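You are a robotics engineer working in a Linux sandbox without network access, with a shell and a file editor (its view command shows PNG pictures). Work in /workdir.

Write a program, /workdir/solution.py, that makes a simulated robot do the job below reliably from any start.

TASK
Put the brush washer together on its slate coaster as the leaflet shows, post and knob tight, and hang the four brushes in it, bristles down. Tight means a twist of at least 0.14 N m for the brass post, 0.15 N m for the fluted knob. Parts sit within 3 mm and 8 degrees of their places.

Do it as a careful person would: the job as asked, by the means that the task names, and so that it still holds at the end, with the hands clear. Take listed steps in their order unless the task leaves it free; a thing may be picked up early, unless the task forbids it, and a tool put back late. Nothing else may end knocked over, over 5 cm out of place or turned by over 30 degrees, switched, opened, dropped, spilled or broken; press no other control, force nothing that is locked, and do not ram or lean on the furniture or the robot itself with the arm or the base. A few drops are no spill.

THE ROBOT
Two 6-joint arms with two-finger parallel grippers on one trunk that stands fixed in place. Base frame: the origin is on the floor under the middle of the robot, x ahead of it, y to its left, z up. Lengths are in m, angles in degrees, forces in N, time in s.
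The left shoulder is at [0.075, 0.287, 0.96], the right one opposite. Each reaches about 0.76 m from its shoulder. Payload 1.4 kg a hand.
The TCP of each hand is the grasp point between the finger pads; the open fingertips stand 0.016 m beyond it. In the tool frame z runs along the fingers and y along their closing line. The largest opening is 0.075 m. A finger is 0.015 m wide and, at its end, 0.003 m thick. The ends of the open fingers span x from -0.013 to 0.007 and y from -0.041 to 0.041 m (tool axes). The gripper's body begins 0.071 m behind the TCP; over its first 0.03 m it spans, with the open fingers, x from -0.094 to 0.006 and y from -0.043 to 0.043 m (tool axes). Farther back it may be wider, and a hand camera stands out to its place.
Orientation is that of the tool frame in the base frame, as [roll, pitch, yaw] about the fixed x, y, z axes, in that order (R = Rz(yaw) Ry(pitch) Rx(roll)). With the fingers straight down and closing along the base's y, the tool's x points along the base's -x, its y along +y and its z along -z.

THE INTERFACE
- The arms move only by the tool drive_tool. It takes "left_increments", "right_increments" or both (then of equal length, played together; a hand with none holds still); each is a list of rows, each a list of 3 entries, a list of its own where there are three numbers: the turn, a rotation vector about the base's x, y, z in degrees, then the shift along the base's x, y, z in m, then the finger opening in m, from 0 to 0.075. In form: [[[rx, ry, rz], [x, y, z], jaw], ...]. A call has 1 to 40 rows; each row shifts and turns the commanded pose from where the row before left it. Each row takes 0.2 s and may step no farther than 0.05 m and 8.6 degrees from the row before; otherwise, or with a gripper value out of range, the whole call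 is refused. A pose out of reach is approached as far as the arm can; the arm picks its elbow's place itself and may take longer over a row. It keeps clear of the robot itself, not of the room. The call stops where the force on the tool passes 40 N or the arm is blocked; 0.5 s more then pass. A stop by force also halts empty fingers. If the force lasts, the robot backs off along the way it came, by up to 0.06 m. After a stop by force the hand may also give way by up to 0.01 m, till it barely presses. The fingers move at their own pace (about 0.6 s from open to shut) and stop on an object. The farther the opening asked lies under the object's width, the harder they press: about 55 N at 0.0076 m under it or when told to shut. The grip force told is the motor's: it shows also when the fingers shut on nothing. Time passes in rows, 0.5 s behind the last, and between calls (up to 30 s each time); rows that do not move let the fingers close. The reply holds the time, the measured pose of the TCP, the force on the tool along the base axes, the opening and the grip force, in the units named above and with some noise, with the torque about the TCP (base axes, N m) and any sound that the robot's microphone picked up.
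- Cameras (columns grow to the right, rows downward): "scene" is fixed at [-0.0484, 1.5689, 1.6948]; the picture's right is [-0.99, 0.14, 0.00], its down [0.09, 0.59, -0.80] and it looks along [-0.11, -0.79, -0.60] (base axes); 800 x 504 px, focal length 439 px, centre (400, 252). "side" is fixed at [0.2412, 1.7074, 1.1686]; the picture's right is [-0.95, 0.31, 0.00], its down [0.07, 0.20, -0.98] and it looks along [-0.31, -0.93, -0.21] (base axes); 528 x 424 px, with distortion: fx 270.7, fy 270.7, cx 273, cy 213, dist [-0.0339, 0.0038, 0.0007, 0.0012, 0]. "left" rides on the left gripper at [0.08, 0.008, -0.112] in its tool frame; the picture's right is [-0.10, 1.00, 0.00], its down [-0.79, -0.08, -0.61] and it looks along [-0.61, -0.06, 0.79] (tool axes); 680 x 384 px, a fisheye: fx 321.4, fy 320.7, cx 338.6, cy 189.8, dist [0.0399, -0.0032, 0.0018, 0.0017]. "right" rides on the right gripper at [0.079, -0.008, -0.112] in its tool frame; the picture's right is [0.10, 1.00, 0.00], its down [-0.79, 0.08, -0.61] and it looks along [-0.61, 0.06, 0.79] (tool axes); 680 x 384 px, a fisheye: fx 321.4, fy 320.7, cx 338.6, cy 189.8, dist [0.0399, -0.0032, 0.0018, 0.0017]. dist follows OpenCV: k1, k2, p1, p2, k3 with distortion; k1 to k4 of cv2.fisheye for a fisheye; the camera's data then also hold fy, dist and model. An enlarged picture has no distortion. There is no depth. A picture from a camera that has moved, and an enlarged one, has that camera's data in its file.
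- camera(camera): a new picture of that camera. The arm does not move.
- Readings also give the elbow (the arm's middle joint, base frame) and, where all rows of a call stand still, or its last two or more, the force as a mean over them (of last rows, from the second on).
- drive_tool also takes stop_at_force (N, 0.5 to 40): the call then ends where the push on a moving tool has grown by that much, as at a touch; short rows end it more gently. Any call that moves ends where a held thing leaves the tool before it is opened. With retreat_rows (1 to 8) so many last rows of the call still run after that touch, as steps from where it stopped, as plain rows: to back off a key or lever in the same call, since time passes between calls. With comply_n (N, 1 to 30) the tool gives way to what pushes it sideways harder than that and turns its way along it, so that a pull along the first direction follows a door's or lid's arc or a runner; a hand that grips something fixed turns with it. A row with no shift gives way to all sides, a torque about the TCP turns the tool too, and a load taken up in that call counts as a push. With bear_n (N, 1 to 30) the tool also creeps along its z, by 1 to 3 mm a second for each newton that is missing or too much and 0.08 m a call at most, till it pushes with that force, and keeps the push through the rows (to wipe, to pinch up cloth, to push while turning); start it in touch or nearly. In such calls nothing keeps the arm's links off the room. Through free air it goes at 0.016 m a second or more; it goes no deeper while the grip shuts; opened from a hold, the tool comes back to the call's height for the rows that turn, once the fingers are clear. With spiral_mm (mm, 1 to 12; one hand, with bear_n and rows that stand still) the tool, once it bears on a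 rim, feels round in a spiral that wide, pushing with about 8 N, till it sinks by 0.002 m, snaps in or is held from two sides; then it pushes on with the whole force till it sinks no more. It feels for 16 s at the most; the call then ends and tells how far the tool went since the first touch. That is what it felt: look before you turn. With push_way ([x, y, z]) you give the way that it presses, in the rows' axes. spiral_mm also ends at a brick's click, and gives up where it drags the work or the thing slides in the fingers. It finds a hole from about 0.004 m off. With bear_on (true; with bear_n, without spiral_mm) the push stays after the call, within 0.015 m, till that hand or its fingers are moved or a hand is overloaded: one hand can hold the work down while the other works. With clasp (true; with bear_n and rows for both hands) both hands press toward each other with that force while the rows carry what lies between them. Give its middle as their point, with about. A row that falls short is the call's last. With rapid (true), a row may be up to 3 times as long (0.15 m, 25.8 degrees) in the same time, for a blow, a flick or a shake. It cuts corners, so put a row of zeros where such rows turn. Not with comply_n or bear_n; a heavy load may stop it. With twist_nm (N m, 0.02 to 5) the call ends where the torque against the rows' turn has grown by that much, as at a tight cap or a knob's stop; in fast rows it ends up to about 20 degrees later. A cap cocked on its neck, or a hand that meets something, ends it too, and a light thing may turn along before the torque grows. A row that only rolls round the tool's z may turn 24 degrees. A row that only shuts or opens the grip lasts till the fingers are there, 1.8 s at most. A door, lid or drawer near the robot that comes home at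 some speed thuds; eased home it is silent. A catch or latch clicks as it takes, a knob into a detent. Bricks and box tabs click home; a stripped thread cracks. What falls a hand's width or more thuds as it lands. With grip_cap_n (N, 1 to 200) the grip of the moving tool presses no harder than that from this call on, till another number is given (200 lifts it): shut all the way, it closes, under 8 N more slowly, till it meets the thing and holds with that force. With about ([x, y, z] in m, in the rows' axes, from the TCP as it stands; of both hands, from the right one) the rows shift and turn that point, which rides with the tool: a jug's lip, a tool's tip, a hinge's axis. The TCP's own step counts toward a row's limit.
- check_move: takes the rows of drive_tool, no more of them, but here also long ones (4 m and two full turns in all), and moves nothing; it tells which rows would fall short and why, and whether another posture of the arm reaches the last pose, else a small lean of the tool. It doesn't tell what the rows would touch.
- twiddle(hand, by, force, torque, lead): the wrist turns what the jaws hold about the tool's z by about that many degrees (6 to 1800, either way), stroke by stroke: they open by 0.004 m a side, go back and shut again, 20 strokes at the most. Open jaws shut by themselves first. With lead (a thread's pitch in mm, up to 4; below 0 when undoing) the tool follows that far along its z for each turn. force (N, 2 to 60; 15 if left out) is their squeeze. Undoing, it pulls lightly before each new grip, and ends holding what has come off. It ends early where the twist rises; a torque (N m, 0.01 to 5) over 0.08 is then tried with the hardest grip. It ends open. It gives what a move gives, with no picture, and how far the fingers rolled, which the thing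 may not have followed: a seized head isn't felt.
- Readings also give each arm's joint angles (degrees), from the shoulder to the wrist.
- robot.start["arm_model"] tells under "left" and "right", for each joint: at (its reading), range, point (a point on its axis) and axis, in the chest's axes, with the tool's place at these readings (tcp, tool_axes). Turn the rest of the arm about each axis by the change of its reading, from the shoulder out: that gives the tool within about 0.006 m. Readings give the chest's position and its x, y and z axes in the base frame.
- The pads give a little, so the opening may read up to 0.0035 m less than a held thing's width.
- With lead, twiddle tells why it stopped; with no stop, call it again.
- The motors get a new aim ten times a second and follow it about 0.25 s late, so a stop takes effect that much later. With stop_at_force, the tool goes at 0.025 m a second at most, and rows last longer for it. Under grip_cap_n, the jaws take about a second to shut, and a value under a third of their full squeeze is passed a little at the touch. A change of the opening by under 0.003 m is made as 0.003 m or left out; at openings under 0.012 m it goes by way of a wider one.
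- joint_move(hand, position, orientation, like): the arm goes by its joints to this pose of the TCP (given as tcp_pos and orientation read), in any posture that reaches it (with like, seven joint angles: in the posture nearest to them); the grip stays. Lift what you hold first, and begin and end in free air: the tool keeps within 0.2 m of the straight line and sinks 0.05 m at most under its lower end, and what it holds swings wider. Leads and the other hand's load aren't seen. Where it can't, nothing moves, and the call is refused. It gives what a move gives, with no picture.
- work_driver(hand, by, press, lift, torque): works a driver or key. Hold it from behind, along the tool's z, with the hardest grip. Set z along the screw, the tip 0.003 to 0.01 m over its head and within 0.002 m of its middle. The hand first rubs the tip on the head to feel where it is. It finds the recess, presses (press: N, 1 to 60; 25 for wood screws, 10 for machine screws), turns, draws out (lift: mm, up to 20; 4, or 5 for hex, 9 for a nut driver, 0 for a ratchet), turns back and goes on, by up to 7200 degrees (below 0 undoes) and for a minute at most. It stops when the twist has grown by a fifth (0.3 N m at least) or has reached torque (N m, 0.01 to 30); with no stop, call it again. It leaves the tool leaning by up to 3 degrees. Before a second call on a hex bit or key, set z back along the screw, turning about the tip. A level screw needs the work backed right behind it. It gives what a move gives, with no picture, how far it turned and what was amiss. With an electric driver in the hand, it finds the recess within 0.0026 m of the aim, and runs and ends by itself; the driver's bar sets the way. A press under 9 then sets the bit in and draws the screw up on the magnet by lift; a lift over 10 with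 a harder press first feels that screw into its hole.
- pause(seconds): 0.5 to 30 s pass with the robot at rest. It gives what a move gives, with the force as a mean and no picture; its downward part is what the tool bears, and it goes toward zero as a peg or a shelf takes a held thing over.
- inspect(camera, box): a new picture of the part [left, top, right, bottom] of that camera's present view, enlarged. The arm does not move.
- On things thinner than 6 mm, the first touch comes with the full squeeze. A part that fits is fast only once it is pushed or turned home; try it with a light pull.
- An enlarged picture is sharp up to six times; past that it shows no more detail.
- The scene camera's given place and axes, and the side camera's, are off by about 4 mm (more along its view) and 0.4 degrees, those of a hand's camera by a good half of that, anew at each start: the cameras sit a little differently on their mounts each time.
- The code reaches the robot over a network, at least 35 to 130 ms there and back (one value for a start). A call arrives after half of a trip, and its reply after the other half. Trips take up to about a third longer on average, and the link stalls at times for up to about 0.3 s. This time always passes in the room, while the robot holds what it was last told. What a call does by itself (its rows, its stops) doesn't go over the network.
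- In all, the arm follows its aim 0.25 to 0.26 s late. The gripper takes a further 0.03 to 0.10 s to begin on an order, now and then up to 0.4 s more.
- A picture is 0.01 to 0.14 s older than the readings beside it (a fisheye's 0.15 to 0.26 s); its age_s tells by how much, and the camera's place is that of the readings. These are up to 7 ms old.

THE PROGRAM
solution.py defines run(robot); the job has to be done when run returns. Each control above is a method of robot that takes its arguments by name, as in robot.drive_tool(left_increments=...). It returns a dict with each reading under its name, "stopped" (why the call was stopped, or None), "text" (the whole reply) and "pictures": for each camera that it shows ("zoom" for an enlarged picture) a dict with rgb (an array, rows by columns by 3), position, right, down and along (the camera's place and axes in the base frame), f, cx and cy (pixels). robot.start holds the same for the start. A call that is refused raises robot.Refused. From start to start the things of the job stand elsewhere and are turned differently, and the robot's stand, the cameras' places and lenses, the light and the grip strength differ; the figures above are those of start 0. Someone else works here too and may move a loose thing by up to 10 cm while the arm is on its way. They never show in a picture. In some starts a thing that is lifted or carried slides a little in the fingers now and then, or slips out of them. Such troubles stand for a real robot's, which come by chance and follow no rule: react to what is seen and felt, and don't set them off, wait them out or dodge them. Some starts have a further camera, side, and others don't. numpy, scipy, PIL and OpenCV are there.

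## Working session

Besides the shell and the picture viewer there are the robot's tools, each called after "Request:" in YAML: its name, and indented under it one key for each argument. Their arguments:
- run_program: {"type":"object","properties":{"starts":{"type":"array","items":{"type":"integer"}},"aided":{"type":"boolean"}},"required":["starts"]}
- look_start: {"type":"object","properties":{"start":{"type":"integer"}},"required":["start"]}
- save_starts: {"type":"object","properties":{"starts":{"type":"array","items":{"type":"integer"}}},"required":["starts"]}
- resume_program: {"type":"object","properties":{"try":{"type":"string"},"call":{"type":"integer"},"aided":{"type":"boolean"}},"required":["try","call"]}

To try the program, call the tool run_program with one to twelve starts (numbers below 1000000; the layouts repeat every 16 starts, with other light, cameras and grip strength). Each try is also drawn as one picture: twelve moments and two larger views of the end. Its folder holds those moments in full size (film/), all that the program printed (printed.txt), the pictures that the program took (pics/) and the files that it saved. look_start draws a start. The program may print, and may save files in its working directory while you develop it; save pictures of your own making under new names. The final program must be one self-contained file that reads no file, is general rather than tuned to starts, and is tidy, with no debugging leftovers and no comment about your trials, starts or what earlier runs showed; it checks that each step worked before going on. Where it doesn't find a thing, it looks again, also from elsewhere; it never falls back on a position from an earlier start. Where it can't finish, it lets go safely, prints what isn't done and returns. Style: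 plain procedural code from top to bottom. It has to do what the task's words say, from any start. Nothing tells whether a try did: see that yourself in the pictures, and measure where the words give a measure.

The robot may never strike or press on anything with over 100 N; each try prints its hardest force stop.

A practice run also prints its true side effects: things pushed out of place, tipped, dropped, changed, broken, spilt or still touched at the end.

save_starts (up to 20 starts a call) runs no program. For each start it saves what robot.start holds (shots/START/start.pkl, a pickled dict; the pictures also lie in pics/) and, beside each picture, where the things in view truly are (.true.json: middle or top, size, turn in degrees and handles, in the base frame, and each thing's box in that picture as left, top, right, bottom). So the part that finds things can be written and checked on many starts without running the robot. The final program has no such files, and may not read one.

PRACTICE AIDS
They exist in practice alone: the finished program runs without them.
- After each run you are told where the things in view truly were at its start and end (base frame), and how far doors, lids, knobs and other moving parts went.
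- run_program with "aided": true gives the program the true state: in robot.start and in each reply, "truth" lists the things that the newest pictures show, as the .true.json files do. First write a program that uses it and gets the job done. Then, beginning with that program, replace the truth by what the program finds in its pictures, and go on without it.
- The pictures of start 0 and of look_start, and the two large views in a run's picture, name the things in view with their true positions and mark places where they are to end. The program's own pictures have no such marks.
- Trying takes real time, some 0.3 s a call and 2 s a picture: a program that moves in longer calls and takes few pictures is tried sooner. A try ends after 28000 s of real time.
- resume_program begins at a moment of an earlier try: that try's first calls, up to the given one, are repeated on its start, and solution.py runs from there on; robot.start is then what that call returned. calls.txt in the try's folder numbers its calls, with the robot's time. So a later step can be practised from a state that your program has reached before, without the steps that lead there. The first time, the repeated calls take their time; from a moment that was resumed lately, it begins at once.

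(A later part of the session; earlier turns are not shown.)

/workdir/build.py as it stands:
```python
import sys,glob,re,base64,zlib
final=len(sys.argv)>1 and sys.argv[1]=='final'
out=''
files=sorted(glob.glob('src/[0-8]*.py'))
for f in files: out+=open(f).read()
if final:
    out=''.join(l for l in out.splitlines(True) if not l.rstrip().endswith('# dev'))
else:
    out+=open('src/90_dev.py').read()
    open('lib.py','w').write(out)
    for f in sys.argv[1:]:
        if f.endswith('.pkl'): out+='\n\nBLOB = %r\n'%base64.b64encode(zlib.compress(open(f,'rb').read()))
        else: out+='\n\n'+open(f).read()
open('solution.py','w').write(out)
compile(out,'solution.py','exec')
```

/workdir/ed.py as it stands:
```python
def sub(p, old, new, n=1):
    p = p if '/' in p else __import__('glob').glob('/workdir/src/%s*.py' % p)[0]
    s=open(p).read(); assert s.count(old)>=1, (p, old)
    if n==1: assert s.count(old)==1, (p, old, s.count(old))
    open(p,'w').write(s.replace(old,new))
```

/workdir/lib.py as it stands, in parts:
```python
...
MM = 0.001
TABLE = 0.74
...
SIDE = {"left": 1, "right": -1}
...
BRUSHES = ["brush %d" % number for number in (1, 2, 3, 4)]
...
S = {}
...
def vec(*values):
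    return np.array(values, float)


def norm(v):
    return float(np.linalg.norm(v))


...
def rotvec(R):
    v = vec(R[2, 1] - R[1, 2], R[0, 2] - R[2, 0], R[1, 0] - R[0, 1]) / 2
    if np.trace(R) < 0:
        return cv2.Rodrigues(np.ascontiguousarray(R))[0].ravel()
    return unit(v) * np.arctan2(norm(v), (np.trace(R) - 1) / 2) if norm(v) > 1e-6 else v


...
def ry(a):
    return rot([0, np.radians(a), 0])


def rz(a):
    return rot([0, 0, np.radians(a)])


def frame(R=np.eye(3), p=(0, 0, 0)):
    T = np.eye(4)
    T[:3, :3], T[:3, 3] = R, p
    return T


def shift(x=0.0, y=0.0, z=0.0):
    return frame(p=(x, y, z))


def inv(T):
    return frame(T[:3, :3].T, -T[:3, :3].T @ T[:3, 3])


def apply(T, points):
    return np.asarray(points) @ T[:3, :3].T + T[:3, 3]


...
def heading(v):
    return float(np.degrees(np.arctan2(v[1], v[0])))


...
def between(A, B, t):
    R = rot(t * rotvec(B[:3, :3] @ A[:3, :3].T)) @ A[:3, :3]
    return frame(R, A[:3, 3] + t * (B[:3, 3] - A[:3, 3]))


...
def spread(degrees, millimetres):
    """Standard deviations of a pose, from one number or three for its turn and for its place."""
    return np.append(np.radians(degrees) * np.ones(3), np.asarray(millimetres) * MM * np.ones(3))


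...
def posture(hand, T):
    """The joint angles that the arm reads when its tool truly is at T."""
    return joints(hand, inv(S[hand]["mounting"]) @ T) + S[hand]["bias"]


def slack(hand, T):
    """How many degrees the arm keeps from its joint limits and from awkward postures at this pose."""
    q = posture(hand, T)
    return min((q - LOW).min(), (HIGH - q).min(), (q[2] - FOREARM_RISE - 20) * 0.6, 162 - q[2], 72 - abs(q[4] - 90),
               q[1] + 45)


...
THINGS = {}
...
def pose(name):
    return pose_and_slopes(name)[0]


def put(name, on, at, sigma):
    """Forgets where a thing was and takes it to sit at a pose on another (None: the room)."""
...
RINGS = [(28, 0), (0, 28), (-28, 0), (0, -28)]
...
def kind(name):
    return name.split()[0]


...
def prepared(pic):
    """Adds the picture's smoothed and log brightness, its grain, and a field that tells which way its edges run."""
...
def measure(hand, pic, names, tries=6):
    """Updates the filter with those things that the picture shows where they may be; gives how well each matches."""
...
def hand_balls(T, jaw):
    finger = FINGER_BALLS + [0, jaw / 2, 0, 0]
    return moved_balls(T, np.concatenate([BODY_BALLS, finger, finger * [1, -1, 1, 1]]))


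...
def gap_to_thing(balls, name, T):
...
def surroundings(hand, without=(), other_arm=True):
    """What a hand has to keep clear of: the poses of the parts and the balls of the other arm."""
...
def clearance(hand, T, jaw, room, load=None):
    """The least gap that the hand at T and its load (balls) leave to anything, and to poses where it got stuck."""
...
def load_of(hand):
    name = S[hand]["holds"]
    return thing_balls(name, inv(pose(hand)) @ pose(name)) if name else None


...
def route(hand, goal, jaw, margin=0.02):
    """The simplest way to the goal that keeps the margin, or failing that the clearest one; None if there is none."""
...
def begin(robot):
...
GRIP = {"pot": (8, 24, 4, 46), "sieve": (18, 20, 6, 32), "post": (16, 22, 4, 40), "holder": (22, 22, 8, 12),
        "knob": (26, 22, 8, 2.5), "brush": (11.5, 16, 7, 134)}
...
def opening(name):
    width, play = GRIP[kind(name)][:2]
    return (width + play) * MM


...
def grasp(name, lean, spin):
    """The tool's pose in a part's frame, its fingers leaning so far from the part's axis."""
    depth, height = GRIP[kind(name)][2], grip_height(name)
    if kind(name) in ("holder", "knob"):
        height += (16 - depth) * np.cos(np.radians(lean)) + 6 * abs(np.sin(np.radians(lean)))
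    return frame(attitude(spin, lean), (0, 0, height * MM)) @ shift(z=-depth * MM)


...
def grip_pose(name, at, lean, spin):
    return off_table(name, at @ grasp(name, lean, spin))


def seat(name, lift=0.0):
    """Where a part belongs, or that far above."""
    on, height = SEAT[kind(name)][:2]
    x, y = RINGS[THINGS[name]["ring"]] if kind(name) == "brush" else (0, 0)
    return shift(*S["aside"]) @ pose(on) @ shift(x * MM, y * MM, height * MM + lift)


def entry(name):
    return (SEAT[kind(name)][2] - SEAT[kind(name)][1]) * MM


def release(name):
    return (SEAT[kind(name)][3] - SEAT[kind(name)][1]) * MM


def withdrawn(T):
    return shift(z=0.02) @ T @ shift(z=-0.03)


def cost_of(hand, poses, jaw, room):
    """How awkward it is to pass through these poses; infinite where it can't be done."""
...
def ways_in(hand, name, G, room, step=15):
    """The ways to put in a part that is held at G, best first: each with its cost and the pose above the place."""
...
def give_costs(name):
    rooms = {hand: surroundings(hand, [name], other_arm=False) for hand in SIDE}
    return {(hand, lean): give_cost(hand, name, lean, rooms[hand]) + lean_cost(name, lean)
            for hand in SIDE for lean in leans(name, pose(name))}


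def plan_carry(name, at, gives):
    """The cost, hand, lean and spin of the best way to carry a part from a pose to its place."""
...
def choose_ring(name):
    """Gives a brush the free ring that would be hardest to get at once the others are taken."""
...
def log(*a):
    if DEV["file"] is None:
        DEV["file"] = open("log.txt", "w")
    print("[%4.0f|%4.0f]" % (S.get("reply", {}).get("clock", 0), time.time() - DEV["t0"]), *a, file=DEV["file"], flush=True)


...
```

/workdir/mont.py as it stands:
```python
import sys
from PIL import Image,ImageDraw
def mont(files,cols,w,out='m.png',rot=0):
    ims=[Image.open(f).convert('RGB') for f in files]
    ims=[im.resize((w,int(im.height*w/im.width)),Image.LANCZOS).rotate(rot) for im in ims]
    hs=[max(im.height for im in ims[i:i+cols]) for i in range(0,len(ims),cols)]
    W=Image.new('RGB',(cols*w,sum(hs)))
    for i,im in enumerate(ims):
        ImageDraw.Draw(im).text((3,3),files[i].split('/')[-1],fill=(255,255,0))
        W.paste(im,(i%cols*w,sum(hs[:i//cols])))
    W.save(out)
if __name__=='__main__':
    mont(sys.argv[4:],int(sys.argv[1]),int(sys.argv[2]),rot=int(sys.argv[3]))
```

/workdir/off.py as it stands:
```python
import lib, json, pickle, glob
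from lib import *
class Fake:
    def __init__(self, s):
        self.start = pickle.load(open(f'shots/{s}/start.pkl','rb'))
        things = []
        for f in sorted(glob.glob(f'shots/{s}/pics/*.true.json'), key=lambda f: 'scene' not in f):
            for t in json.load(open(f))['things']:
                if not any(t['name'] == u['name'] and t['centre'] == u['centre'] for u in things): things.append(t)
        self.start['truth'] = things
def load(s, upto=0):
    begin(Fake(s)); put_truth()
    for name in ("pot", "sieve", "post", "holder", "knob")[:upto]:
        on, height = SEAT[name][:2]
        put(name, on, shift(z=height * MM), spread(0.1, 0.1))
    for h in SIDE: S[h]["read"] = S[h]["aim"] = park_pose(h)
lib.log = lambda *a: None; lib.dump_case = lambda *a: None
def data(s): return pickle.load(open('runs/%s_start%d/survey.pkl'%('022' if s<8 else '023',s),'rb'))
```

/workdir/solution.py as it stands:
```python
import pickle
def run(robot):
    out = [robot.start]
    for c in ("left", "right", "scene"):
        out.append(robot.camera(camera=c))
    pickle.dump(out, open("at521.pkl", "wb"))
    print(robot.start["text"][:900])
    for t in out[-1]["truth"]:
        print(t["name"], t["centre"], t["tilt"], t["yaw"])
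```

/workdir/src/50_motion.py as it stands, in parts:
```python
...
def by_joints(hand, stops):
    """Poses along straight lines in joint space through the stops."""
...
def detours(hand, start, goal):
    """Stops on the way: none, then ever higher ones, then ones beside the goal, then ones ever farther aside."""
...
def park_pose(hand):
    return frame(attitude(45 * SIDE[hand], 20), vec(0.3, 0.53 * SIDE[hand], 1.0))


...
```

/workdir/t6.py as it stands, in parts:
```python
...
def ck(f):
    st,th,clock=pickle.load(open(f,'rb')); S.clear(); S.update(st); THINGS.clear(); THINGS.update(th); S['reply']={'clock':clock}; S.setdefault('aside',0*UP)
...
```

Request:
resume_program:
  try: "039_start227"
  call: 521
  aided: true

```text
start 227: the program ran to its end; ended at 771 s after 3 calls; force stops 0; side effects: none; picture: runs/041_start227/film.png
truly, at the start (base frame, m): slate coaster middle [0.238, 0.044, 0.751], turned 83.0 degrees; steel rinsing pot middle [0.227, 0.236, 0.768], turned 118.0 degrees; sieve plate middle [0.467, 0.116, 0.76], turned 8.0 degrees; brush holder middle [0.441, 0.516, 0.751], turned 179.0 degrees; wash brush middle [0.433, -0.179, 0.76], turned -97.0 degrees; wash brush middle [0.427, -0.222, 0.76], turned -97.0 degrees; wash brush middle [0.422, -0.266, 0.76], turned -97.0 degrees; wash brush middle [0.417, -0.31, 0.76], turned -97.0 degrees; brass post middle [0.34, 0.284, 0.788], turned -90.0 degrees; fluted knob middle [0.401, -0.049, 0.749], turned -168.0 degrees; post block middle [0.34, 0.284, 0.752], turned -90.0 degrees; brush rest middle [0.425, -0.244, 0.751], turned -7.0 degrees
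truly, at the end (base frame, m): slate coaster middle [0.238, 0.044, 0.751], turned 82.0 degrees; steel rinsing pot middle [0.238, 0.043, 0.784], turned -172.0 degrees; sieve plate middle [0.237, 0.043, 0.78], turned 36.0 degrees; brush holder middle [0.238, 0.043, 0.863], turned 59.0 degrees; wash brush middle [0.214, 0.058, 0.872], turned -9.0 degrees; wash brush middle [0.224, 0.02, 0.872], turned -13.0 degrees; wash brush middle [0.253, 0.066, 0.872], turned 3.0 degrees; wash brush middle [0.418, -0.306, 0.76], turned -96.0 degrees; brass post middle [0.238, 0.043, 0.842], turned -62.0 degrees; fluted knob middle [0.238, 0.043, 0.883], turned 132.0 degrees; post block middle [0.337, 0.284, 0.752], turned -90.0 degrees; brush rest middle [0.425, -0.241, 0.751], turned -6.0 degrees
2.82 times; it has an f, cx and cy of its own
slate coaster [0.238, 0.044, 0.751] 0 82.0
steel rinsing pot [0.238, 0.043, 0.784] 0 -172.0
sieve plate [0.237, 0.043, 0.78] 0 36.0
brush holder [0.238, 0.043, 0.863] 0 59.0
wash brush [0.214, 0.058, 0.872] 0 -9.0
wash brush [0.224, 0.02, 0.872] 0 -13.0
wash brush [0.253, 0.066, 0.872] 0 3.0
wash brush [0.418, -0.306, 0.76] 90 -96.0
brass post [0.238, 0.043, 0.842] 0 -62.0
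fluted knob [0.238, 0.043, 0.883] 0 132.0
post block [0.337, 0.284, 0.752] 0 -90.0
brush rest [0.425, -0.241, 0.751] 0 -6.0
```

```bash
cd /workdir && cp final_038.py solution.py && python3 build.py >/dev/null && cp final_038.py solution.py && cat t6.py | head -30 && python3 - <<'EOF'
import pickle,numpy as np
from PIL import Image
o=pickle.load(open('runs/041_start227/at521.pkl','rb'))
s=o[0]
for k,v in s.items():
    if k not in('pictures','text','truth','arm_model'): print(k,v)
for r,c in zip(o[1:],("left","right","scene")):
    Image.fromarray(r['pictures'][c]['rgb']).save('p_%s.png'%c)
EOF
python3 mont.py 2 760 0 p_left.png p_right.png p_scene.png
```

```text
from off import *
import sys, time
def ck(f):
    st,th,clock=pickle.load(open(f,'rb')); S.clear(); S.update(st); THINGS.clear(); THINGS.update(th); S['reply']={'clock':clock}; S.setdefault('aside',0*UP)
if __name__=='__main__':
    ck('runs/031_start48/ck_trouble715.pkl')
    np.set_printoptions(precision=3)
    print(pose('brush 3')); print(apply(pose('brush 3'),[(0,0,0),(0,0,.17)])); print(pose('right'))
    b=(S['bare']>0).astype(np.uint8)*255
    cv2.imwrite('m2.png', cv2.resize(b.T[::-1,::-1],None,fx=2,fy=2))
stopped None
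clock 770.6
left_tcp_pos [0.2019, 0.1587, 0.9422]
left_orientation [178.7, 45.1, 92.0]
left_ft_force [-0.4, 0.9, 0.4]
left_wrist_torque [0.06, 0.03, 0.06]
left_gripper_width 0.0748
left_grasp_force 0.1
left_joint angles [22.1, -36.1, 0.0, 143.2, 49.2, 50.4, -56.8]
left_elbow [-0.066, 0.3511, 1.1732]
right_tcp_pos [0.2225, 0.034, 0.9523]
right_orientation [-128.8, 84.4, -25.1]
right_ft_force [1.4, 2.5, -0.2]
right_wrist_torque [0.05, 0.0, -0.05]
right_gripper_width 0.0216
right_grasp_force 0.0
right_joint angles [41.5, 5.6, 0.0, 153.3, -61.5, 28.1, -10.9]
right_elbow [0.0938, -0.27, 1.223]
chest position [0.0001, -0.0002, 0.9598]
chest axes [[1.0, 0.0, 0.0], [0.0, 1.0, 0.0], [0.0, 0.0, 1.0]]
2.82 times; it has an f, cx and cy of its own 
```

View /workdir/m.png

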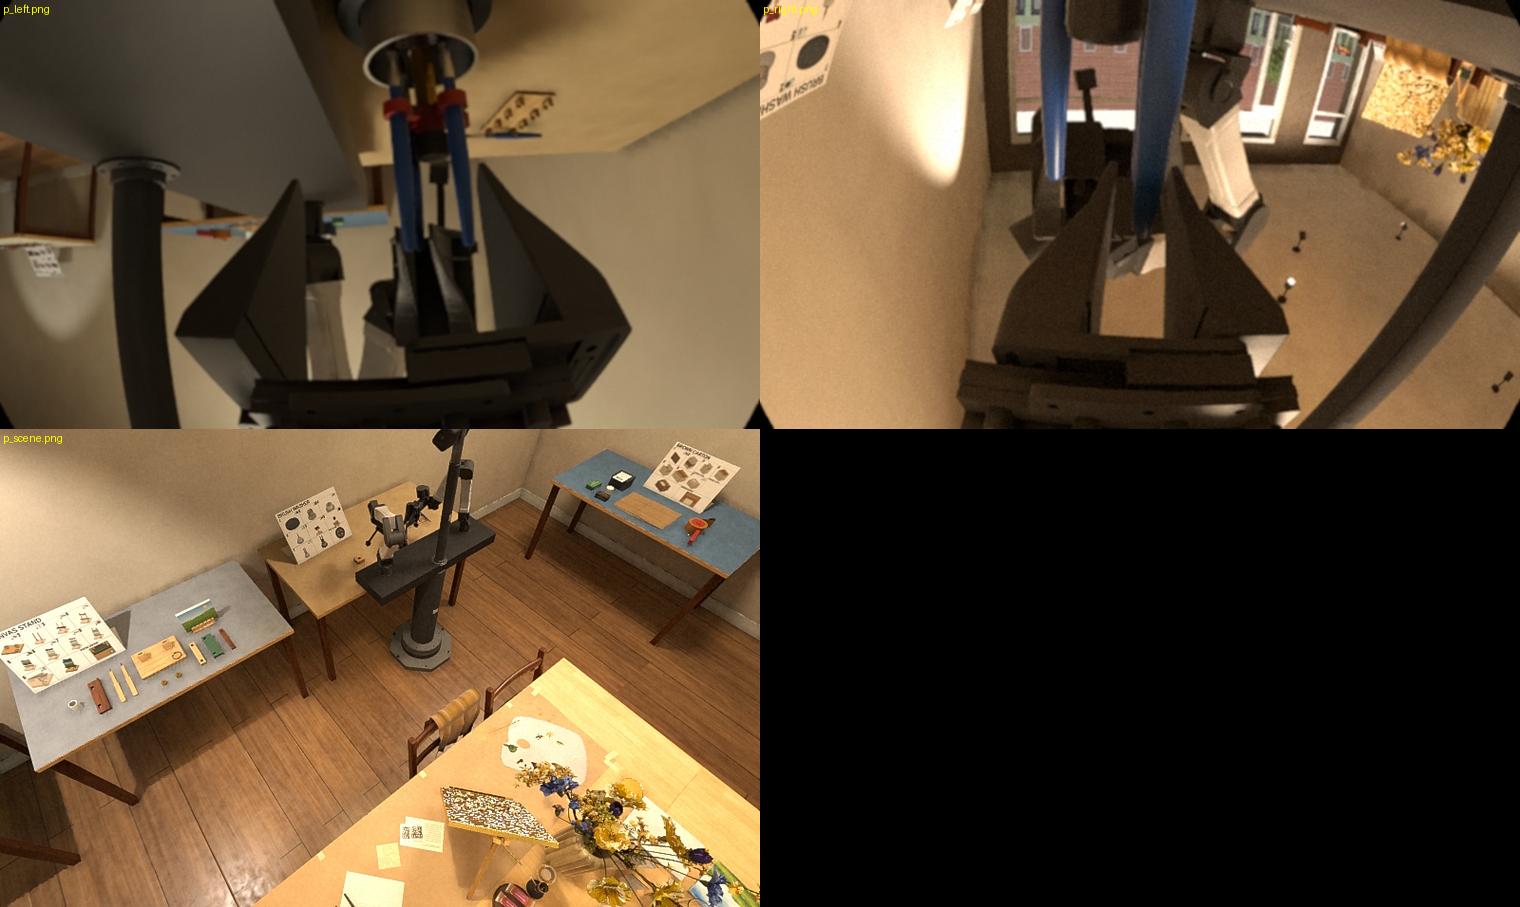

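```bash
cd /workdir && cat off.py | head -30; cat > t20.py <<'EOF'
from t6 import *
import lib
o=pickle.load(open('runs/041_start227/at521.pkl','rb'))
class R: 
    start=dict(o[0],pictures={'left':o[1]['pictures']['left'],'right':o[2]['pictures']['right']})
def setup():
    begin(R)
    put('coaster',None,frame(p=(0.238,0.044,TABLE)),spread([.05,.05,0],[1,1,.1]))
    put('pot','coaster',shift(z=0.016),spread(.1,.5))
    put('sieve','pot',shift(z=0.004),spread(.1,.3))
    put('post','pot',shift(z=0.044)@frame(rz(-62+30)),spread(.1,.1))
    put('holder','post',shift(z=0.052)@frame(rz(59+32)),spread([.1,.1,1],.3))
    put('knob','post',shift(z=0.074),spread(.1,.1))
    for n,c in zip(['brush 3','brush 2','brush 1'],[(0.214,0.058),(0.224,0.02),(0.253,0.066)]):
        put(n,'holder',inv(pose('holder'))@frame(p=(*c,0.787)),spread(.3,.5))
        THINGS[n]['ring']=int(np.argmin([norm(THINGS[n]['at'][:2,3]/MM-r) for r in RINGS]))
    Rb=rz(-96+90)@ry(-90)
    put('brush 4',None,frame(Rb,vec(0.418,-0.306,0.76)-Rb[:,2]*0.085),spread(1,1))
    put('block',None,frame(p=(0.337,0.284,TABLE)),spread(0,0))
    for h,r in(('left',o[1]),('right',o[2])):
        pic=prepared(r['pictures'][h])
        print(h,measure(h,pic,['fingers '+h]), measure(h,pic,['pot','holder','knob','brush 1','brush 2','brush 3'],12))
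if __name__=='__main__':
    setup()
    pickle.dump(({k:v for k,v in S.items() if k not in('robot','reply')},THINGS,770),open('ck227.pkl','wb'))
    T=pose('right'); print(T[:3,3], posture('right',T), slack('right',T))
    for n in BRUSHES[:3]: print(n, apply(inv(T),apply(pose(n),[0,0,.17]))/MM, gap_to_thing(hand_balls(T,0.0215),n,pose(n))/MM)
EOF
python3 t20.py
```

```text
import lib, json, pickle, glob
from lib import *
class Fake:
    def __init__(self, s):
        self.start = pickle.load(open(f'shots/{s}/start.pkl','rb'))
        things = []
        for f in sorted(glob.glob(f'shots/{s}/pics/*.true.json'), key=lambda f: 'scene' not in f):
            for t in json.load(open(f))['things']:
                if not any(t['name'] == u['name'] and t['centre'] == u['centre'] for u in things): things.append(t)
        self.start['truth'] = things
def load(s, upto=0):
    begin(Fake(s)); put_truth()
    for name in ("pot", "sieve", "post", "holder", "knob")[:upto]:
        on, height = SEAT[name][:2]
        put(name, on, shift(z=height * MM), spread(0.1, 0.1))
    for h in SIDE: S[h]["read"] = S[h]["aim"] = park_pose(h)
lib.log = lambda *a: None; lib.dump_case = lambda *a: None
def data(s): return pickle.load(open('runs/%s_start%d/survey.pkl'%('022' if s<8 else '023',s),'rb'))
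left {'fingers left': 0.9506281614303589} {'pot': 0.6249558925628662, 'holder': 0.7110369205474854, 'knob': 0.5823796987533569, 'brush 1': 0.7420647740364075, 'brush 2': 0.822984516620636, 'brush 3': 0.7346262335777283}
right {'fingers right': 0.7911294102668762} {'brush 1': 0.5628558993339539, 'brush 2': 0.775066077709198, 'brush 3': 0.8478732705116272}
[0.22 0.02 0.95] [ 39.1    6.14 152.89 -58.53  24.18 -10.43] 6.184599754105022
brush 1 [-12.22 -39.3   31.55] 26.301645534714567
brush 2 [-11.13   1.1   -3.58] 5.544184361412534
brush 3 [-13.69  -0.06  34.65] 17.89335896785449
```

```bash
cd /workdir && cat > t21.py <<'EOF'
from t6 import *
import lib
ck('ck227.pkl')
name='brush 4'; THINGS[name]['higher']=0; choose_ring(name)
d=plan_carry(name,pose(name),give_costs(name)); print(d)
hand=d[1]; goal=grip_pose(name,pose(name),*d[2:])@shift(z=-0.06)
jaw=opening(name)
lib.log=print
t=time.time(); poses=route(hand,goal,jaw); print('t',time.time()-t,len(poses))
room=surroundings(hand)
allp=[pose(hand)]+poses
for i,(A,B) in enumerate(zip(allp,allp[1:])):
    g=[min((gap_to_thing(hand_balls(between(A,B,t),jaw),n,at)/MM,n) for n,at in room['things'].items()) for t in np.linspace(0,1,8)]
    print(i,B[:3,3]/MM,'%.1f'%(clearance(hand,B,jaw,room)/MM),'%.1f %s'%min(g), posture(hand,B).round())
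    if i>10: break
print('start',clearance(hand,pose(hand),jaw,room))
EOF
python3 t21.py
```

```text
(inf, None, None, None)AttributeError: 'NoneType' object has no attribute 'radians'

The above exception was the direct cause of the following exception:

Traceback (most recent call last):
  File "/workdir/t21.py", line 6, in <module>
    hand=d[1]; goal=grip_pose(name,pose(name),*d[2:])@shift(z=-0.06)
                    ~~~~~~~~~^^^^^^^^^^^^^^^^^^^^^^^^
  File "/workdir/lib.py", line 1358, in grip_pose
    return off_table(name, at @ grasp(name, lean, spin))
                                ~~~~~^^^^^^^^^^^^^^^^^^
  File "/workdir/lib.py", line 1348, in grasp
    return frame(attitude(spin, lean), (0, 0, height * MM)) @ shift(z=-depth * MM)
                 ~~~~~~~~^^^^^^^^^^^^
  File "/workdir/lib.py", line 169, in attitude
    return rz(yaw) @ ry(-tilt) @ DOWN
           ~~^^^^^
  File "/workdir/lib.py", line 73, in rz
    return rot([0, 0, np.radians(a)])
                      ~~~~~~~~~~^^^
TypeError: loop of ufunc does not support argument 0 of type NoneType which has no callable radians method
```

```bash
cd /workdir && sed -i 's/Rb=rz(-96+90)@ry(-90)/Rb=rz(-96+90)@ry(90)/' t20.py && python3 t20.py >/dev/null && python3 t21.py
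```

```text
(np.float64(4.318489859874063), 'right', 80, np.float64(0.0))
  no clear route -0.00015555598473125307
t 1.07940673828125 27
0 [223.25  23.91 945.43] 8.5 8.5 brush 2 [ 39.   6. 153. -59.  24. -10.]
1 [257.51  22.69 936.58] 11.7 -1.3 brush 2 [ 36.   8. 149. -52.  28. -11.]
2 [290.86  17.45 926.93] 34.2 11.7 brush 2 [ 33.  10. 145. -46.  31. -11.]
3 [322.79   8.3  916.68] 59.1 34.2 brush 1 [ 30.  12. 141. -39.  34. -11.]
4 [352.83  -4.6  906.02] 77.0 59.1 holder [ 28.  14. 137. -33.  38. -11.]
5 [380.53 -21.   895.17] 77.7 77.0 holder [ 25.  16. 133. -26.  41. -11.]
6 [405.52 -40.61 884.35] 77.7 100.0 block [ 22.  18. 129. -20.  45. -11.]
7 [427.46 -63.08 873.8 ] 77.7 100.0 block [ 19.  20. 125. -13.  48. -11.]
8 [446.09 -88.02 863.72] 77.7 100.0 block [ 16.  22. 121.  -7.  51. -11.]
9 [ 461.22 -115.03  854.36] 77.7 100.0 block [ 13.  24. 117.  -0.  55. -11.]
10 [ 472.72 -143.66  845.91] 77.7 99.7 brush 4 [ 10.  26. 113.   6.  58. -11.]
11 [ 480.55 -173.49  838.59] 77.7 97.6 brush 4 [  7.  28. 108.  13.  62. -12.]
start 0.008512242278278603
```

```bash
cd /workdir && cp -r src src_bak_038 && cp lib.py lib_old.py && grep -n "def detours" -A48 src/50_motion.py | head -60; ls runs/036_start100/ck_*; ls runs/0{29,31,34,36}_start*/ck_brush[1-4].pkl | wc -l; nproc
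```

```text
124:def detours(hand, start, goal):
125-    """Stops on the way: none, then ever higher ones, then ones beside the goal, then ones ever farther aside."""
126-    yield []
127-    for z in np.arange(min(start[2, 3], goal[2, 3]) + 0.02, 1.15, 0.025):
128-        yield [raised(hand, start, z), raised(hand, goal, z)]
129-    for distance, turn in itertools.product((0.08, 0.14), range(0, 360, 30)):
130-        beside = shift(*rz(turn) @ vec(distance, 0, 0.02)) @ goal
131-        if slack(hand, beside) > 4:
132-            yield [raised(hand, start, beside[2, 3]), beside]
133-    first, last = raised(hand, start, 0.93), raised(hand, goal, 0.93)
134-    a, b = joints(hand, first), joints(hand, last)
135-    for aside in np.random.default_rng(0).normal(size=(400, 6)) * np.linspace(8, 40, 400)[:, None]:
136-        way = [chain(hand, a + (b - a) * t + aside)[2] for t in (0.25, 0.75)]
137-        if all(slack(hand, T) > 4 and T[2, 3] > 0.9 and T[0, 3] < NEAR and T[2, 2] < 0 for T in way):
138-            yield [first, *way, last]
139-
140-
141-def route(hand, goal, jaw, margin=0.02):
142-    """The simplest way to the goal that keeps the margin, or failing that the clearest one; None if there is none."""
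143-    start, room, load = pose(hand), surroundings(hand), load_of(hand)
144-    ends = [(T, clearance(hand, T, jaw, room, load)) for T in (start, goal)]
145-    best = -0.6 * margin, None
146-    for way in detours(hand, start, goal):
147-        poses, worst = by_joints(hand, [start] + way + [goal]), 1
148-        for T in poses[::3] + poses[1::3] + poses[2::3]:
149-            wanted = min([margin] + [gap - 0.002 + 0.15 * norm(T[:3, 3] - end[:3, 3]) for end, gap in ends])
150-            worst = min(worst, clearance(hand, T, jaw, room, load) - wanted)
151-            if worst < best[0]:
152-                break
153-        if worst >= 0:
154-            return poses
155-        best = max(best, (worst, poses), key=cost)
156-    log("  no clear route", best[0])  # dev
157-    return best[1]
158-
159-
160-def park_pose(hand):
161-    return frame(attitude(45 * SIDE[hand], 20), vec(0.3, 0.53 * SIDE[hand], 1.0))
162-
163-
164-def park(hand):
165-    travel(hand, [park_pose(hand)], may_park=False)
166-
167-
168-def travel(hand, goals, jaw=None, may_park=True):
169-    """Takes the hand through free air to the first of some true poses that it can get to; the other arm makes way."""
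170-    width = S[hand]["width"] if jaw is None else max(jaw, S[hand]["width"])
171-    for goal in goals:
172-        arm_only = dict(surroundings(hand), things={})
runs/036_start100/ck_brush1.pkl
runs/036_start100/ck_brush2.pkl
runs/036_start100/ck_brush3.pkl
runs/036_start100/ck_brush4.pkl
runs/036_start100/ck_holder.pkl
runs/036_start100/ck_knob.pkl
runs/036_start100/ck_knobdown.pkl
runs/036_start100/ck_knobtight.pkl
runs/036_start100/ck_post.pkl
runs/036_start100/ck_postdown.pkl
runs/036_start100/ck_posttight.pkl
runs/036_start100/ck_pot.pkl
runs/036_start100/ck_sieve.pkl
runs/036_start100/ck_survey.pkl
runs/036_start100/ck_trouble74.pkl
182
2
```

```bash
cd /workdir && cat > _e.py <<'EOF'
from ed import sub
import re
s=open('src/50_motion.py').read()
old=s[s.index('def route(hand'):s.index('def park_pose')]
sub('50', old, '''def creep(poses, gap_at):
    """Goes through poses in steps shorter than the gap, so that nothing thin is missed and no corner is cut."""
    T, gap = poses[0], gap_at(poses[0])
    for B in poses[1:]:
        count = 2
        while count > 1:
            stride = norm((B - T)[:3, 3]) + 0.1 * norm(rotvec(B[:3, :3] @ T[:3, :3].T))
            count = max(1, np.ceil(stride / max(0.005, 0.7 * gap)))
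            T = between(T, B, 1 / count)
            gap = gap_at(T)
            yield T, gap


def route(hand, goal, jaw, margin=0.02):
    """The simplest way to the goal that keeps the margin, or failing that the clearest one; None if there is none."""
    def gap_at(T):
        return clearance(hand, T, jaw, room, load)

    def spare(T, gap):
        wanted = min([margin] + [end_gap - 0.002 + 0.15 * norm((T - end)[:3, 3]) for end, end_gap in ends])
        return (gap - wanted) / (max(wanted, 0) + 0.003)

    start, room, load = pose(hand), surroundings(hand), load_of(hand)
    ends, best = [(T, gap_at(T)) for T in (start, goal)], (-0.52, None)
    for way in detours(hand, start, goal):
        poses = by_joints(hand, [start] + way + [goal])
        if all(spare(T, gap_at(T)) > best[0] for T in poses[::3] + poses[1::3] + poses[2::3]):
            steps = list(creep([start] + poses, gap_at))
            best = max(best, (min(spare(*step) for step in steps), [T for T, _ in steps]), key=cost)
            if best[0] >= 0:
                return best[1]
    log("  no clear route", best[0])  # dev
    return best[1]


''')
EOF
python3 _e.py && python3 build.py && cp final_038.py solution.py && python3 t21.py
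cat > t22.py <<'EOF'
from t6 import *
import lib, lib_old, os
lib_old.S=S; lib_old.THINGS=THINGS
msgs=[]
lib.log=lib_old.log=lambda *a: msgs.append(a[-1])
def fine(hand,poses,jaw):
    room=surroundings(hand); allp=[pose(hand)]+poses; load=load_of(hand)
    def g(T):
        b=hand_balls(T,jaw)
        return min(gap_to_thing(b,n,at) for n,at in room['things'].items())
    out=[]
    for A,B in zip(allp,allp[1:]):
        if min(g(A),g(B))<0.03: out+= [g(between(A,B,t)) for t in np.linspace(0,1,7)]
    return g(allp[0])/MM, g(allp[-1])/MM, min(out+[0.03])/MM
def cases():
    for f in sorted(glob.glob('runs/0[23][1469]_start*/ck_brush[1-4].pkl')):
        if f[5:8] in ('029','031','034','036'): yield f
if __name__=='__main__':
  res=[]
  for f in list(cases())[int(sys.argv[1])::2]:
    ck(f); k=int(f[-5])
    for h in SIDE: S[h].setdefault('barred',[])
    hand=min(SIDE,key=lambda h:norm(pose(h)[:3,3]-apply(pose('brush %d'%k),[0,0,.15])))
    goal=park_pose(hand); jaw=S[hand]['width']
    if k<4:
        name='brush %d'%(k+1); THINGS[name]['higher']=0; choose_ring(name)
        d=plan_carry(name,pose(name),give_costs(name))
        if d[1]==hand: goal=grip_pose(name,pose(name),*d[2:])@shift(z=-0.06); jaw=opening(name)
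    res.append((f,hand,goal,jaw))
  pickle.dump(res,open('depart%s.pkl'%sys.argv[1],'wb'))
EOF
time (python3 t22.py 0 & python3 t22.py 1; wait)
```

```text
(np.float64(4.318489859874063), 'right', 80, np.float64(0.0))
  no clear route -0.15429312637851614
t 1.4270706176757812 38
0 [223.67  24.25 950.86] 8.0 8.0 brush 2 [ 39.   5. 152. -57.  24. -10.]
1 [224.09  24.6  956.29] 7.6 7.6 brush 2 [ 39.   3. 152. -55.  24. -10.]
2 [224.3   24.77 959.01] 7.3 7.3 brush 2 [ 39.   3. 151. -54.  24. -10.]
3 [224.51  24.94 961.72] 7.1 7.1 brush 2 [ 39.   2. 151. -53.  24. -10.]
4 [224.52  24.94 965.95] 7.7 7.1 brush 2 [ 39.   1. 151. -52.  24. -10.]
5 [224.52  24.95 970.18] 10.2 7.7 brush 2 [ 39.   0. 150. -50.  24. -10.]
6 [224.53  24.95 974.4 ] 13.5 10.2 brush 2 [ 39.  -1. 150. -49.  24. -10.]
7 [224.53  24.96 978.63] 17.3 13.5 brush 2 [ 39.  -2. 149. -47.  24. -10.]
8 [223.89  24.43 987.3 ] 25.6 17.3 brush 2 [ 39.  -4. 149. -45.  24. -10.]
9 [223.25  23.91 995.98] 34.2 25.6 brush 2 [ 39.  -6. 148. -42.  24. -10.]
10 [238.9   25.61 992.9 ] 30.1 30.1 brush 2 [ 38.  -4. 145. -39.  26. -10.]
11 [246.73  26.46 991.35] 29.1 29.1 brush 2 [ 38.  -3. 144. -37.  27. -10.]
start 0.008512242278278603
real	0m45.871s
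user	1m8.613s
sys	0m0.092s
```

```bash
cd /workdir && cat > t23.py <<'EOF'
from t22 import *
out=[]
for f,hand,goal,jaw in pickle.load(open('depart%s.pkl'%sys.argv[1],'rb')):
    ck(f)
    for h in SIDE: S[h].setdefault('barred',[])
    row=[f[5:-4],hand]
    for L in (lib_old,lib):
        msgs.clear(); t=time.time(); p=L.route(hand,goal,jaw); t=time.time()-t
        row+=[None if p is None else (*fine(hand,p,jaw),len(p),t,msgs[0] if msgs else 0)]
    out.append(row)
pickle.dump(out,open('cmp%s.pkl'%sys.argv[1],'wb'))
EOF
cat > t24.py <<'EOF'
import pickle,numpy as np
r=pickle.load(open('cmp0.pkl','rb'))+pickle.load(open('cmp1.pkl','rb'))
print(len(r))
for i,n in ((2,'old'),(3,'new')):
    a=np.array([x[i] for x in r if x[i]]); print(n,'none',len(r)-len(a),'min gap pct',np.percentile(a[:,2],[0,2,5,10,25,50]).round(1),'rows',a[:,3].mean().round(1),a[:,3].max(),'time',a[:,4].mean().round(2),a[:,4].max().round(1),'fallback',(a[:,5]<0).sum())
for x in r:
    if not x[2] or not x[3] or x[2][2]<4 or x[3][2]<5: print(x[0],x[1],*[None if y is None else np.round(y,2).tolist() for y in x[2:]])
EOF
time (python3 t23.py 0 & python3 t23.py 1; wait); python3 t24.py
```

```text
182
old none 0 min gap pct [ 3.5  9.4 11.2 12.7 14.4 16.1] rows 29.1 45.0 time 0.29 1.0 fallback 27
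new none 0 min gap pct [ 6.1 10.6 12.5 14.  14.9 16.5] rows 35.6 61.0 time 0.48 1.8 fallback 42
029_start32/ck_brush1 right [10.38, 42.65, 3.5, 43.0, 0.57, 0.0] [10.38, 42.65, 9.93, 31.0, 0.96, -0.07]
real	1m30.922s
user	2m36.628s
sys	0m0.127s
```

```bash
cd /workdir && cp lib.py lib_mid.py && cat > _e.py <<'EOF'
from ed import sub
sub('60', '''    options = []
    for yaw in range(0, 360, step):
        T = frame(rz(yaw - heading(G[:3, 1])), seat(name, release(name))[:3, 3]) @ G
        poses = [T, shift(z=entry(name) - release(name) + 0.02) @ T, withdrawn(T)]
        options.append((cost_of(hand, poses, (GRIP[kind(name)][0] + 10) * MM, room), poses[1]))
''', '''    options, width = [], GRIP[kind(name)][0] * MM
    for yaw in range(0, 360, step):
        T = frame(rz(yaw - heading(G[:3, 1])), seat(name, release(name))[:3, 3]) @ G
        poses = [T, shift(z=entry(name) - release(name) + 0.02) @ T, withdrawn(T)]
        awkward = cost_of(hand, poses, width + 0.01, room)
        if awkward < np.inf and name in BRUSHES:
            awkward = max(awkward, cost_of(hand, [T], width - 0.002, room))
        options.append((awkward, poses[1]))
''')
EOF
python3 _e.py && python3 build.py && cp final_038.py solution.py && cat > t25.py <<'EOF'
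from t6 import *
import lib, lib_mid
lib_mid.S=S; lib_mid.THINGS=THINGS; lib_mid.log=lib.log
fs=sorted(glob.glob('runs/036_start*/ck_knobtight.pkl')+glob.glob('runs/034_start*/ck_knobtight.pkl'))
seen={}
for f in fs: seen.setdefault(int(f.split('start')[1].split('/')[0])%16,f)
jobs=[(l,f,y) for l,f in sorted(seen.items()) for y in (0,30,60)]
def sim(L,f,y):
    ck(f)
    for h in SIDE: S[h]['barred']=[]
    THINGS['holder']['at']=THINGS['holder']['at']@frame(rz(y))
    out=[]
    for name in BRUSHES:
        THINGS[name]['higher']=0; L.choose_ring(name)
        c,hand,lean,spin=L.plan_carry(name,pose(name),L.give_costs(name))
        g=np.nan
        if hand:
            room=surroundings(hand,[name],other_arm=False)
            over=L.ways_in(hand,name,grasp(name,lean,0),room,5)[0][1]
            T=shift(z=-(entry(name)-release(name)+0.02))@over
            g=min([gap_to_thing(hand_balls(T,0.0095),n,at) for n,at in room['things'].items()])/MM
        out.append((c,g))
        put(name,'holder',inv(pose('holder'))@seat(name),spread(.1,.1))
    return np.array(out)
for l,f,y in jobs[int(sys.argv[1])::2]:
    a,b=sim(lib_mid,f,y),sim(lib,f,y)
    print(l,y,'old cost',a[:,0].round(1),'gap',a[:,1].round(0),'| new',b[:,0].round(1),b[:,1].round(0), '' if np.allclose(a,b) else '  *',flush=True)
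EOF
time (python3 t25.py 0 > o0.txt & python3 t25.py 1 > o1.txt; wait); cat o0.txt o1.txt | sort -n | cut -c1-170
```

```text
1 0 old cost [2.  4.5 3.5 3.5] gap [28. 25. 25. 23.] | new [2.  4.5 3.5 3.5] [28. 25. 25. 23.] 
1 30 old cost [2.  4.9 2.5 4.1] gap [28. 23. 19. 23.] | new [2.  4.9 2.5 4.1] [28. 23. 19. 23.] 
1 60 old cost [2.2 4.1 3.3 3.8] gap [28. 19. 23. 23.] | new [2.2 4.1 3.3 3.8] [28. 19. 23. 23.] 
2 0 old cost [2.4 3.9 5.  2.8] gap [29. 26. 24. 20.] | new [2.4 3.9 5.  2.8] [29. 26. 24. 20.] 
2 30 old cost [2.6 2.9 4.4 3.8] gap [29. 25. 23. 23.] | new [2.5 3.  4.4 3.8] [29. 23. 23. 23.]   *
2 60 old cost [3.  2.9 5.3 3.3] gap [29. 26. 24. 25.] | new [2.5 3.3 5.3 3.3] [29. 23. 24. 25.]   *
4 0 old cost [inf inf inf inf] gap [nan nan nan nan] | new [inf inf inf inf] [nan nan nan nan]   *
4 30 old cost [inf inf inf inf] gap [nan nan nan nan] | new [inf inf inf inf] [nan nan nan nan]   *
4 60 old cost [inf inf inf inf] gap [nan nan nan nan] | new [inf inf inf inf] [nan nan nan nan]   *
5 0 old cost [1.4 1.3 1.2 1.2] gap [29. 23. 22. 22.] | new [1.4 1.3 1.2 1.2] [29. 23. 22. 22.] 
5 30 old cost [1.4 1.3 1.2 1.2] gap [29. 25. 22. 19.] | new [1.4 1.3 1.2 1.2] [29. 25. 22. 19.] 
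5 60 old cost [1.4 1.3 1.2 1.2] gap [29. 24. 24. 23.] | new [1.4 1.3 1.2 1.2] [29. 24. 24. 23.] 
6 0 old cost [2.9 3.2 7.1 6.5] gap [29. 26. 23. 24.] | new [2.7 3.4 7.1 6.5] [29. 23. 23. 24.]   *
6 30 old cost [3.  5.9 4.7 6.4] gap [29. 23. 26. 24.] | new [2.6 3.5 7.7 6.4] [29. 23. 23. 24.]   *
6 60 old cost [2.6 6.6 5.7 5.9] gap [29. 28. 22. 21.] | new [2.6 6.6 5.7 5.9] [29. 28. 22. 21.] 
7 0 old cost [1.  1.  1.9 1.7] gap [29. 25. 23. 24.] | new [1.  1.  1.9 1.7] [29. 25. 23. 24.] 
7 30 old cost [1.  1.  1.7 1.6] gap [29. 25. 26. 22.] | new [1.  1.  1.7 1.6] [29. 25. 26. 22.] 
7 60 old cost [1.  1.  1.4 2. ] gap [29. 24. 23. 25.] | new [1.  1.  1.4 2. ] [29. 24. 23. 25.] 
8 0 old cost [1.6 3.7 3.5 1.5] gap [28. 24. 24. 18.] | new [1.6 3.7 3.5 1.5] [28. 24. 24. 18.] 
8 30 old cost [1.6 3.8 3.2 1.8] gap [28. 24. 22. 22.] | new [1.6 3.8 3.2 1.8] [28. 24. 22. 22.] 
8 60 old cost [1.6 3.8 3.3 1.6] gap [28. 25. 24. 22.] | new [1.6 3.7 3.3 1.6] [28. 24. 24. 22.]   *
9 0 old cost [3.  2.3 1.3 1.6] gap [25. 26. 25. 22.] | new [3.  2.3 1.3 1.6] [25. 26. 25. 22.] 
9 30 old cost [3.  2.3 1.3 1.6] gap [23. 25. 24. 24.] | new [3.  2.3 1.3 1.6] [23. 25. 24. 24.] 
9 60 old cost [2.9 2.3 1.3 1.6] gap [25. 23. 23. 23.] | new [2.9 2.3 1.3 1.6] [25. 23. 23. 23.] 
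10 0 old cost [5.4 2.5 3.6 4.5] gap [22. 23. 24. 25.] | new [5.4 2.5 3.6 4.5] [22. 23. 24. 25.] 
10 30 old cost [5.3 2.6 3.6 4.5] gap [24. 23. 23. 23.] | new [5.3 2.6 3.6 4.5] [24. 23. 23. 23.] 
10 60 old cost [5.4 2.4 3.6 4.5] gap [25. 24. 25. 21.] | new [5.4 2.4 3.6 4.5] [25. 24. 25. 21.] 
11 0 old cost [2.1 1.8 2.9 2.7] gap [29. 25. 23. 22.] | new [1.8 1.8 2.9 2.7] [29. 24. 23. 22.]   *
11 30 old cost [2.  1.7 3.2 2.5] gap [29. 23. 24. 25.] | new [1.8 1.9 3.2 2.5] [29. 22. 24. 25.]   *
11 60 old cost [1.7 2.1 3.4 2.2] gap [29. 25. 25. 23.] | new [1.7 2.1 3.4 2.2] [29. 25. 25. 23.] 
12 0 old cost [4.1 3.7 5.3 5.2] gap [22. 24. 23. 23.] | new [4.1 3.7 5.3 5.2] [22. 24. 23. 23.] 
12 30 old cost [3.8 4.  5.  5.3] gap [25. 26. 23. 24.] | new [3.8 4.  5.  5.3] [25. 26. 23. 24.] 
12 60 old cost [4.  3.7 5.5 4.9] gap [25. 25. 24. 25.] | new [4.  3.7 5.5 4.9] [25. 25. 24. 25.] 
13 0 old cost [1.  1.1 1.7 1.9] gap [31. 23. 23. 23.] | new [1.  1.1 1.7 1.9] [31. 23. 23. 23.] 
13 30 old cost [1.  1.1 1.8 1.6] gap [30. 26. 24. 21.] | new [1.  1.1 1.8 1.6] [30. 26. 24. 21.] 
13 60 old cost [1.  1.1 1.9 1.6] gap [30. 26. 26. 20.] | new [1.  1.1 1.9 1.6] [30. 26. 26. 20.] 
14 0 old cost [9.6 inf inf inf] gap [13. nan nan nan] | new [9.6 inf inf inf] [13. nan nan nan]   *
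14 30 old cost [9.6 inf inf inf] gap [22. nan nan nan] | new [9.6 inf inf inf] [22. nan nan nan]   *
14 60 old cost [10.2  9.9  inf  inf] gap [25. 13. nan nan] | new [10.2  9.9  inf  inf] [25. 13. nan nan]   *
15 0 old cost [0.9 2.6 2.1 1.4] gap [30. 23. 26. 17.] | new [0.9 2.6 2.1 1.4] [30. 23. 26. 17.] 
15 30 old cost [1.  2.  2.2 1.5] gap [29. 22. 24. 25.] | new [0.9 2.2 2.2 1.5] [30. 25. 24. 25.]   *
15 60 old cost [0.9 2.1 2.  1.4] gap [30. 24. 23. 25.] | new [0.9 2.1 2.  1.4] [30. 24. 23. 25.] 
real	1m50.217s
user	3m37.968s
sys	0m0.086s
```

```bash
cd /workdir && ls runs/0[23]*_start{3,19,35,51,67,83,99,0,16,32,48,64,80,96}/ck_knobtight.pkl 2>/dev/null; sed -e "s#^jobs=.*#jobs=[(l,f,y) for l,f in ((3,'runs/031_start51/ck_knobtight.pkl'),) for y in range(0,90,8)]+[(0,'runs/031_start48/ck_knobtight.pkl',y) for y in (0,20,45,70)]#" t25.py > t26.py; (python3 t26.py 0 > o0.txt & python3 t26.py 1 > o1.txt; wait); cat o0.txt o1.txt | sort -k1,1n -k2,2n | cut -c1-170
```

```text
runs/020_start3/ck_knobtight.pkl
runs/027_start16/ck_knobtight.pkl
runs/027_start19/ck_knobtight.pkl
runs/029_start32/ck_knobtight.pkl
runs/029_start35/ck_knobtight.pkl
runs/031_start48/ck_knobtight.pkl
runs/031_start51/ck_knobtight.pkl
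runs/033_start80/ck_knobtight.pkl
0 0 old cost [7.4 8.  8.5 8.6] gap [28. 25. 23. 24.] | new [7.2 8.2 8.5 8.6] [28. 19. 23. 24.]   *
0 20 old cost [7.3 8.4 8.1 9.9] gap [29. 25. 23. 23.] | new [7.2 8.1 8.1 9.9] [28. 23. 23. 23.]   *
0 45 old cost [7.1 8.3 inf 8.2] gap [28. 23. nan 25.] | new [7.1 8.3 inf 8.2] [28. 23. nan 25.]   *
0 70 old cost [ 7.1  8.3 10.   7.8] gap [28. 24. 26. 25.] | new [ 7.1  8.3 10.   7.8] [28. 24. 26. 25.] 
3 0 old cost [3.6 4.7 8.5 4.3] gap [30. 26. 24. 20.] | new [3.6 4.7 8.5 4.3] [30. 26. 24. 20.] 
3 8 old cost [3.6 4.9 inf 4.8] gap [30. 25. nan 17.] | new [3.6 4.9 inf 4.8] [30. 25. nan 17.]   *
3 16 old cost [4.2 4.6 inf 5.4] gap [29. 15. nan 13.] | new [3.7 5.3 inf 5.4] [30. 24. nan 13.]   *
3 24 old cost [3.8 5.2 4.8 inf] gap [30. 23. 23. nan] | new [3.8 5.2 4.8 inf] [30. 23. 23. nan]   *
3 32 old cost [3.8 4.9 5.1 inf] gap [29. 23. 23. nan] | new [3.8 4.9 5.1 inf] [29. 23. 23. nan]   *
3 40 old cost [3.8 4.7 7.9 6. ] gap [29. 24. 23. 10.] | new [3.8 4.7 7.9 6. ] [29. 24. 23. 10.] 
3 48 old cost [3.7 4.5 7.4 5.4] gap [29. 25. 23. 15.] | new [3.7 4.5 7.4 5.4] [29. 25. 23. 15.] 
3 56 old cost [3.7 4.4 6.9 5.3] gap [29. 26. 24. 19.] | new [3.7 4.4 6.9 5.3] [29. 26. 24. 19.] 
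3 64 old cost [3.7 7.1 6.8 4.8] gap [29. 27. 22. -0.] | new [3.7 4.4 6.4 5.9] [29. 26. 25. 22.]   *
3 72 old cost [3.5 4.4 7.3 5. ] gap [30. 23. 25. 24.] | new [3.5 4.4 7.3 5. ] [30. 23. 25. 24.] 
3 80 old cost [6.9 6.2 5.5 4.8] gap [27. 22. -2.  0.] | new [3.6 4.5 7.9 4.6] [30. 25. 25. 22.]   *
3 88 old cost [3.6 4.7 8.4 4.4] gap [30. 26. 24. 20.] | new [3.6 4.7 8.4 4.4] [30. 26. 24. 20.] 
```

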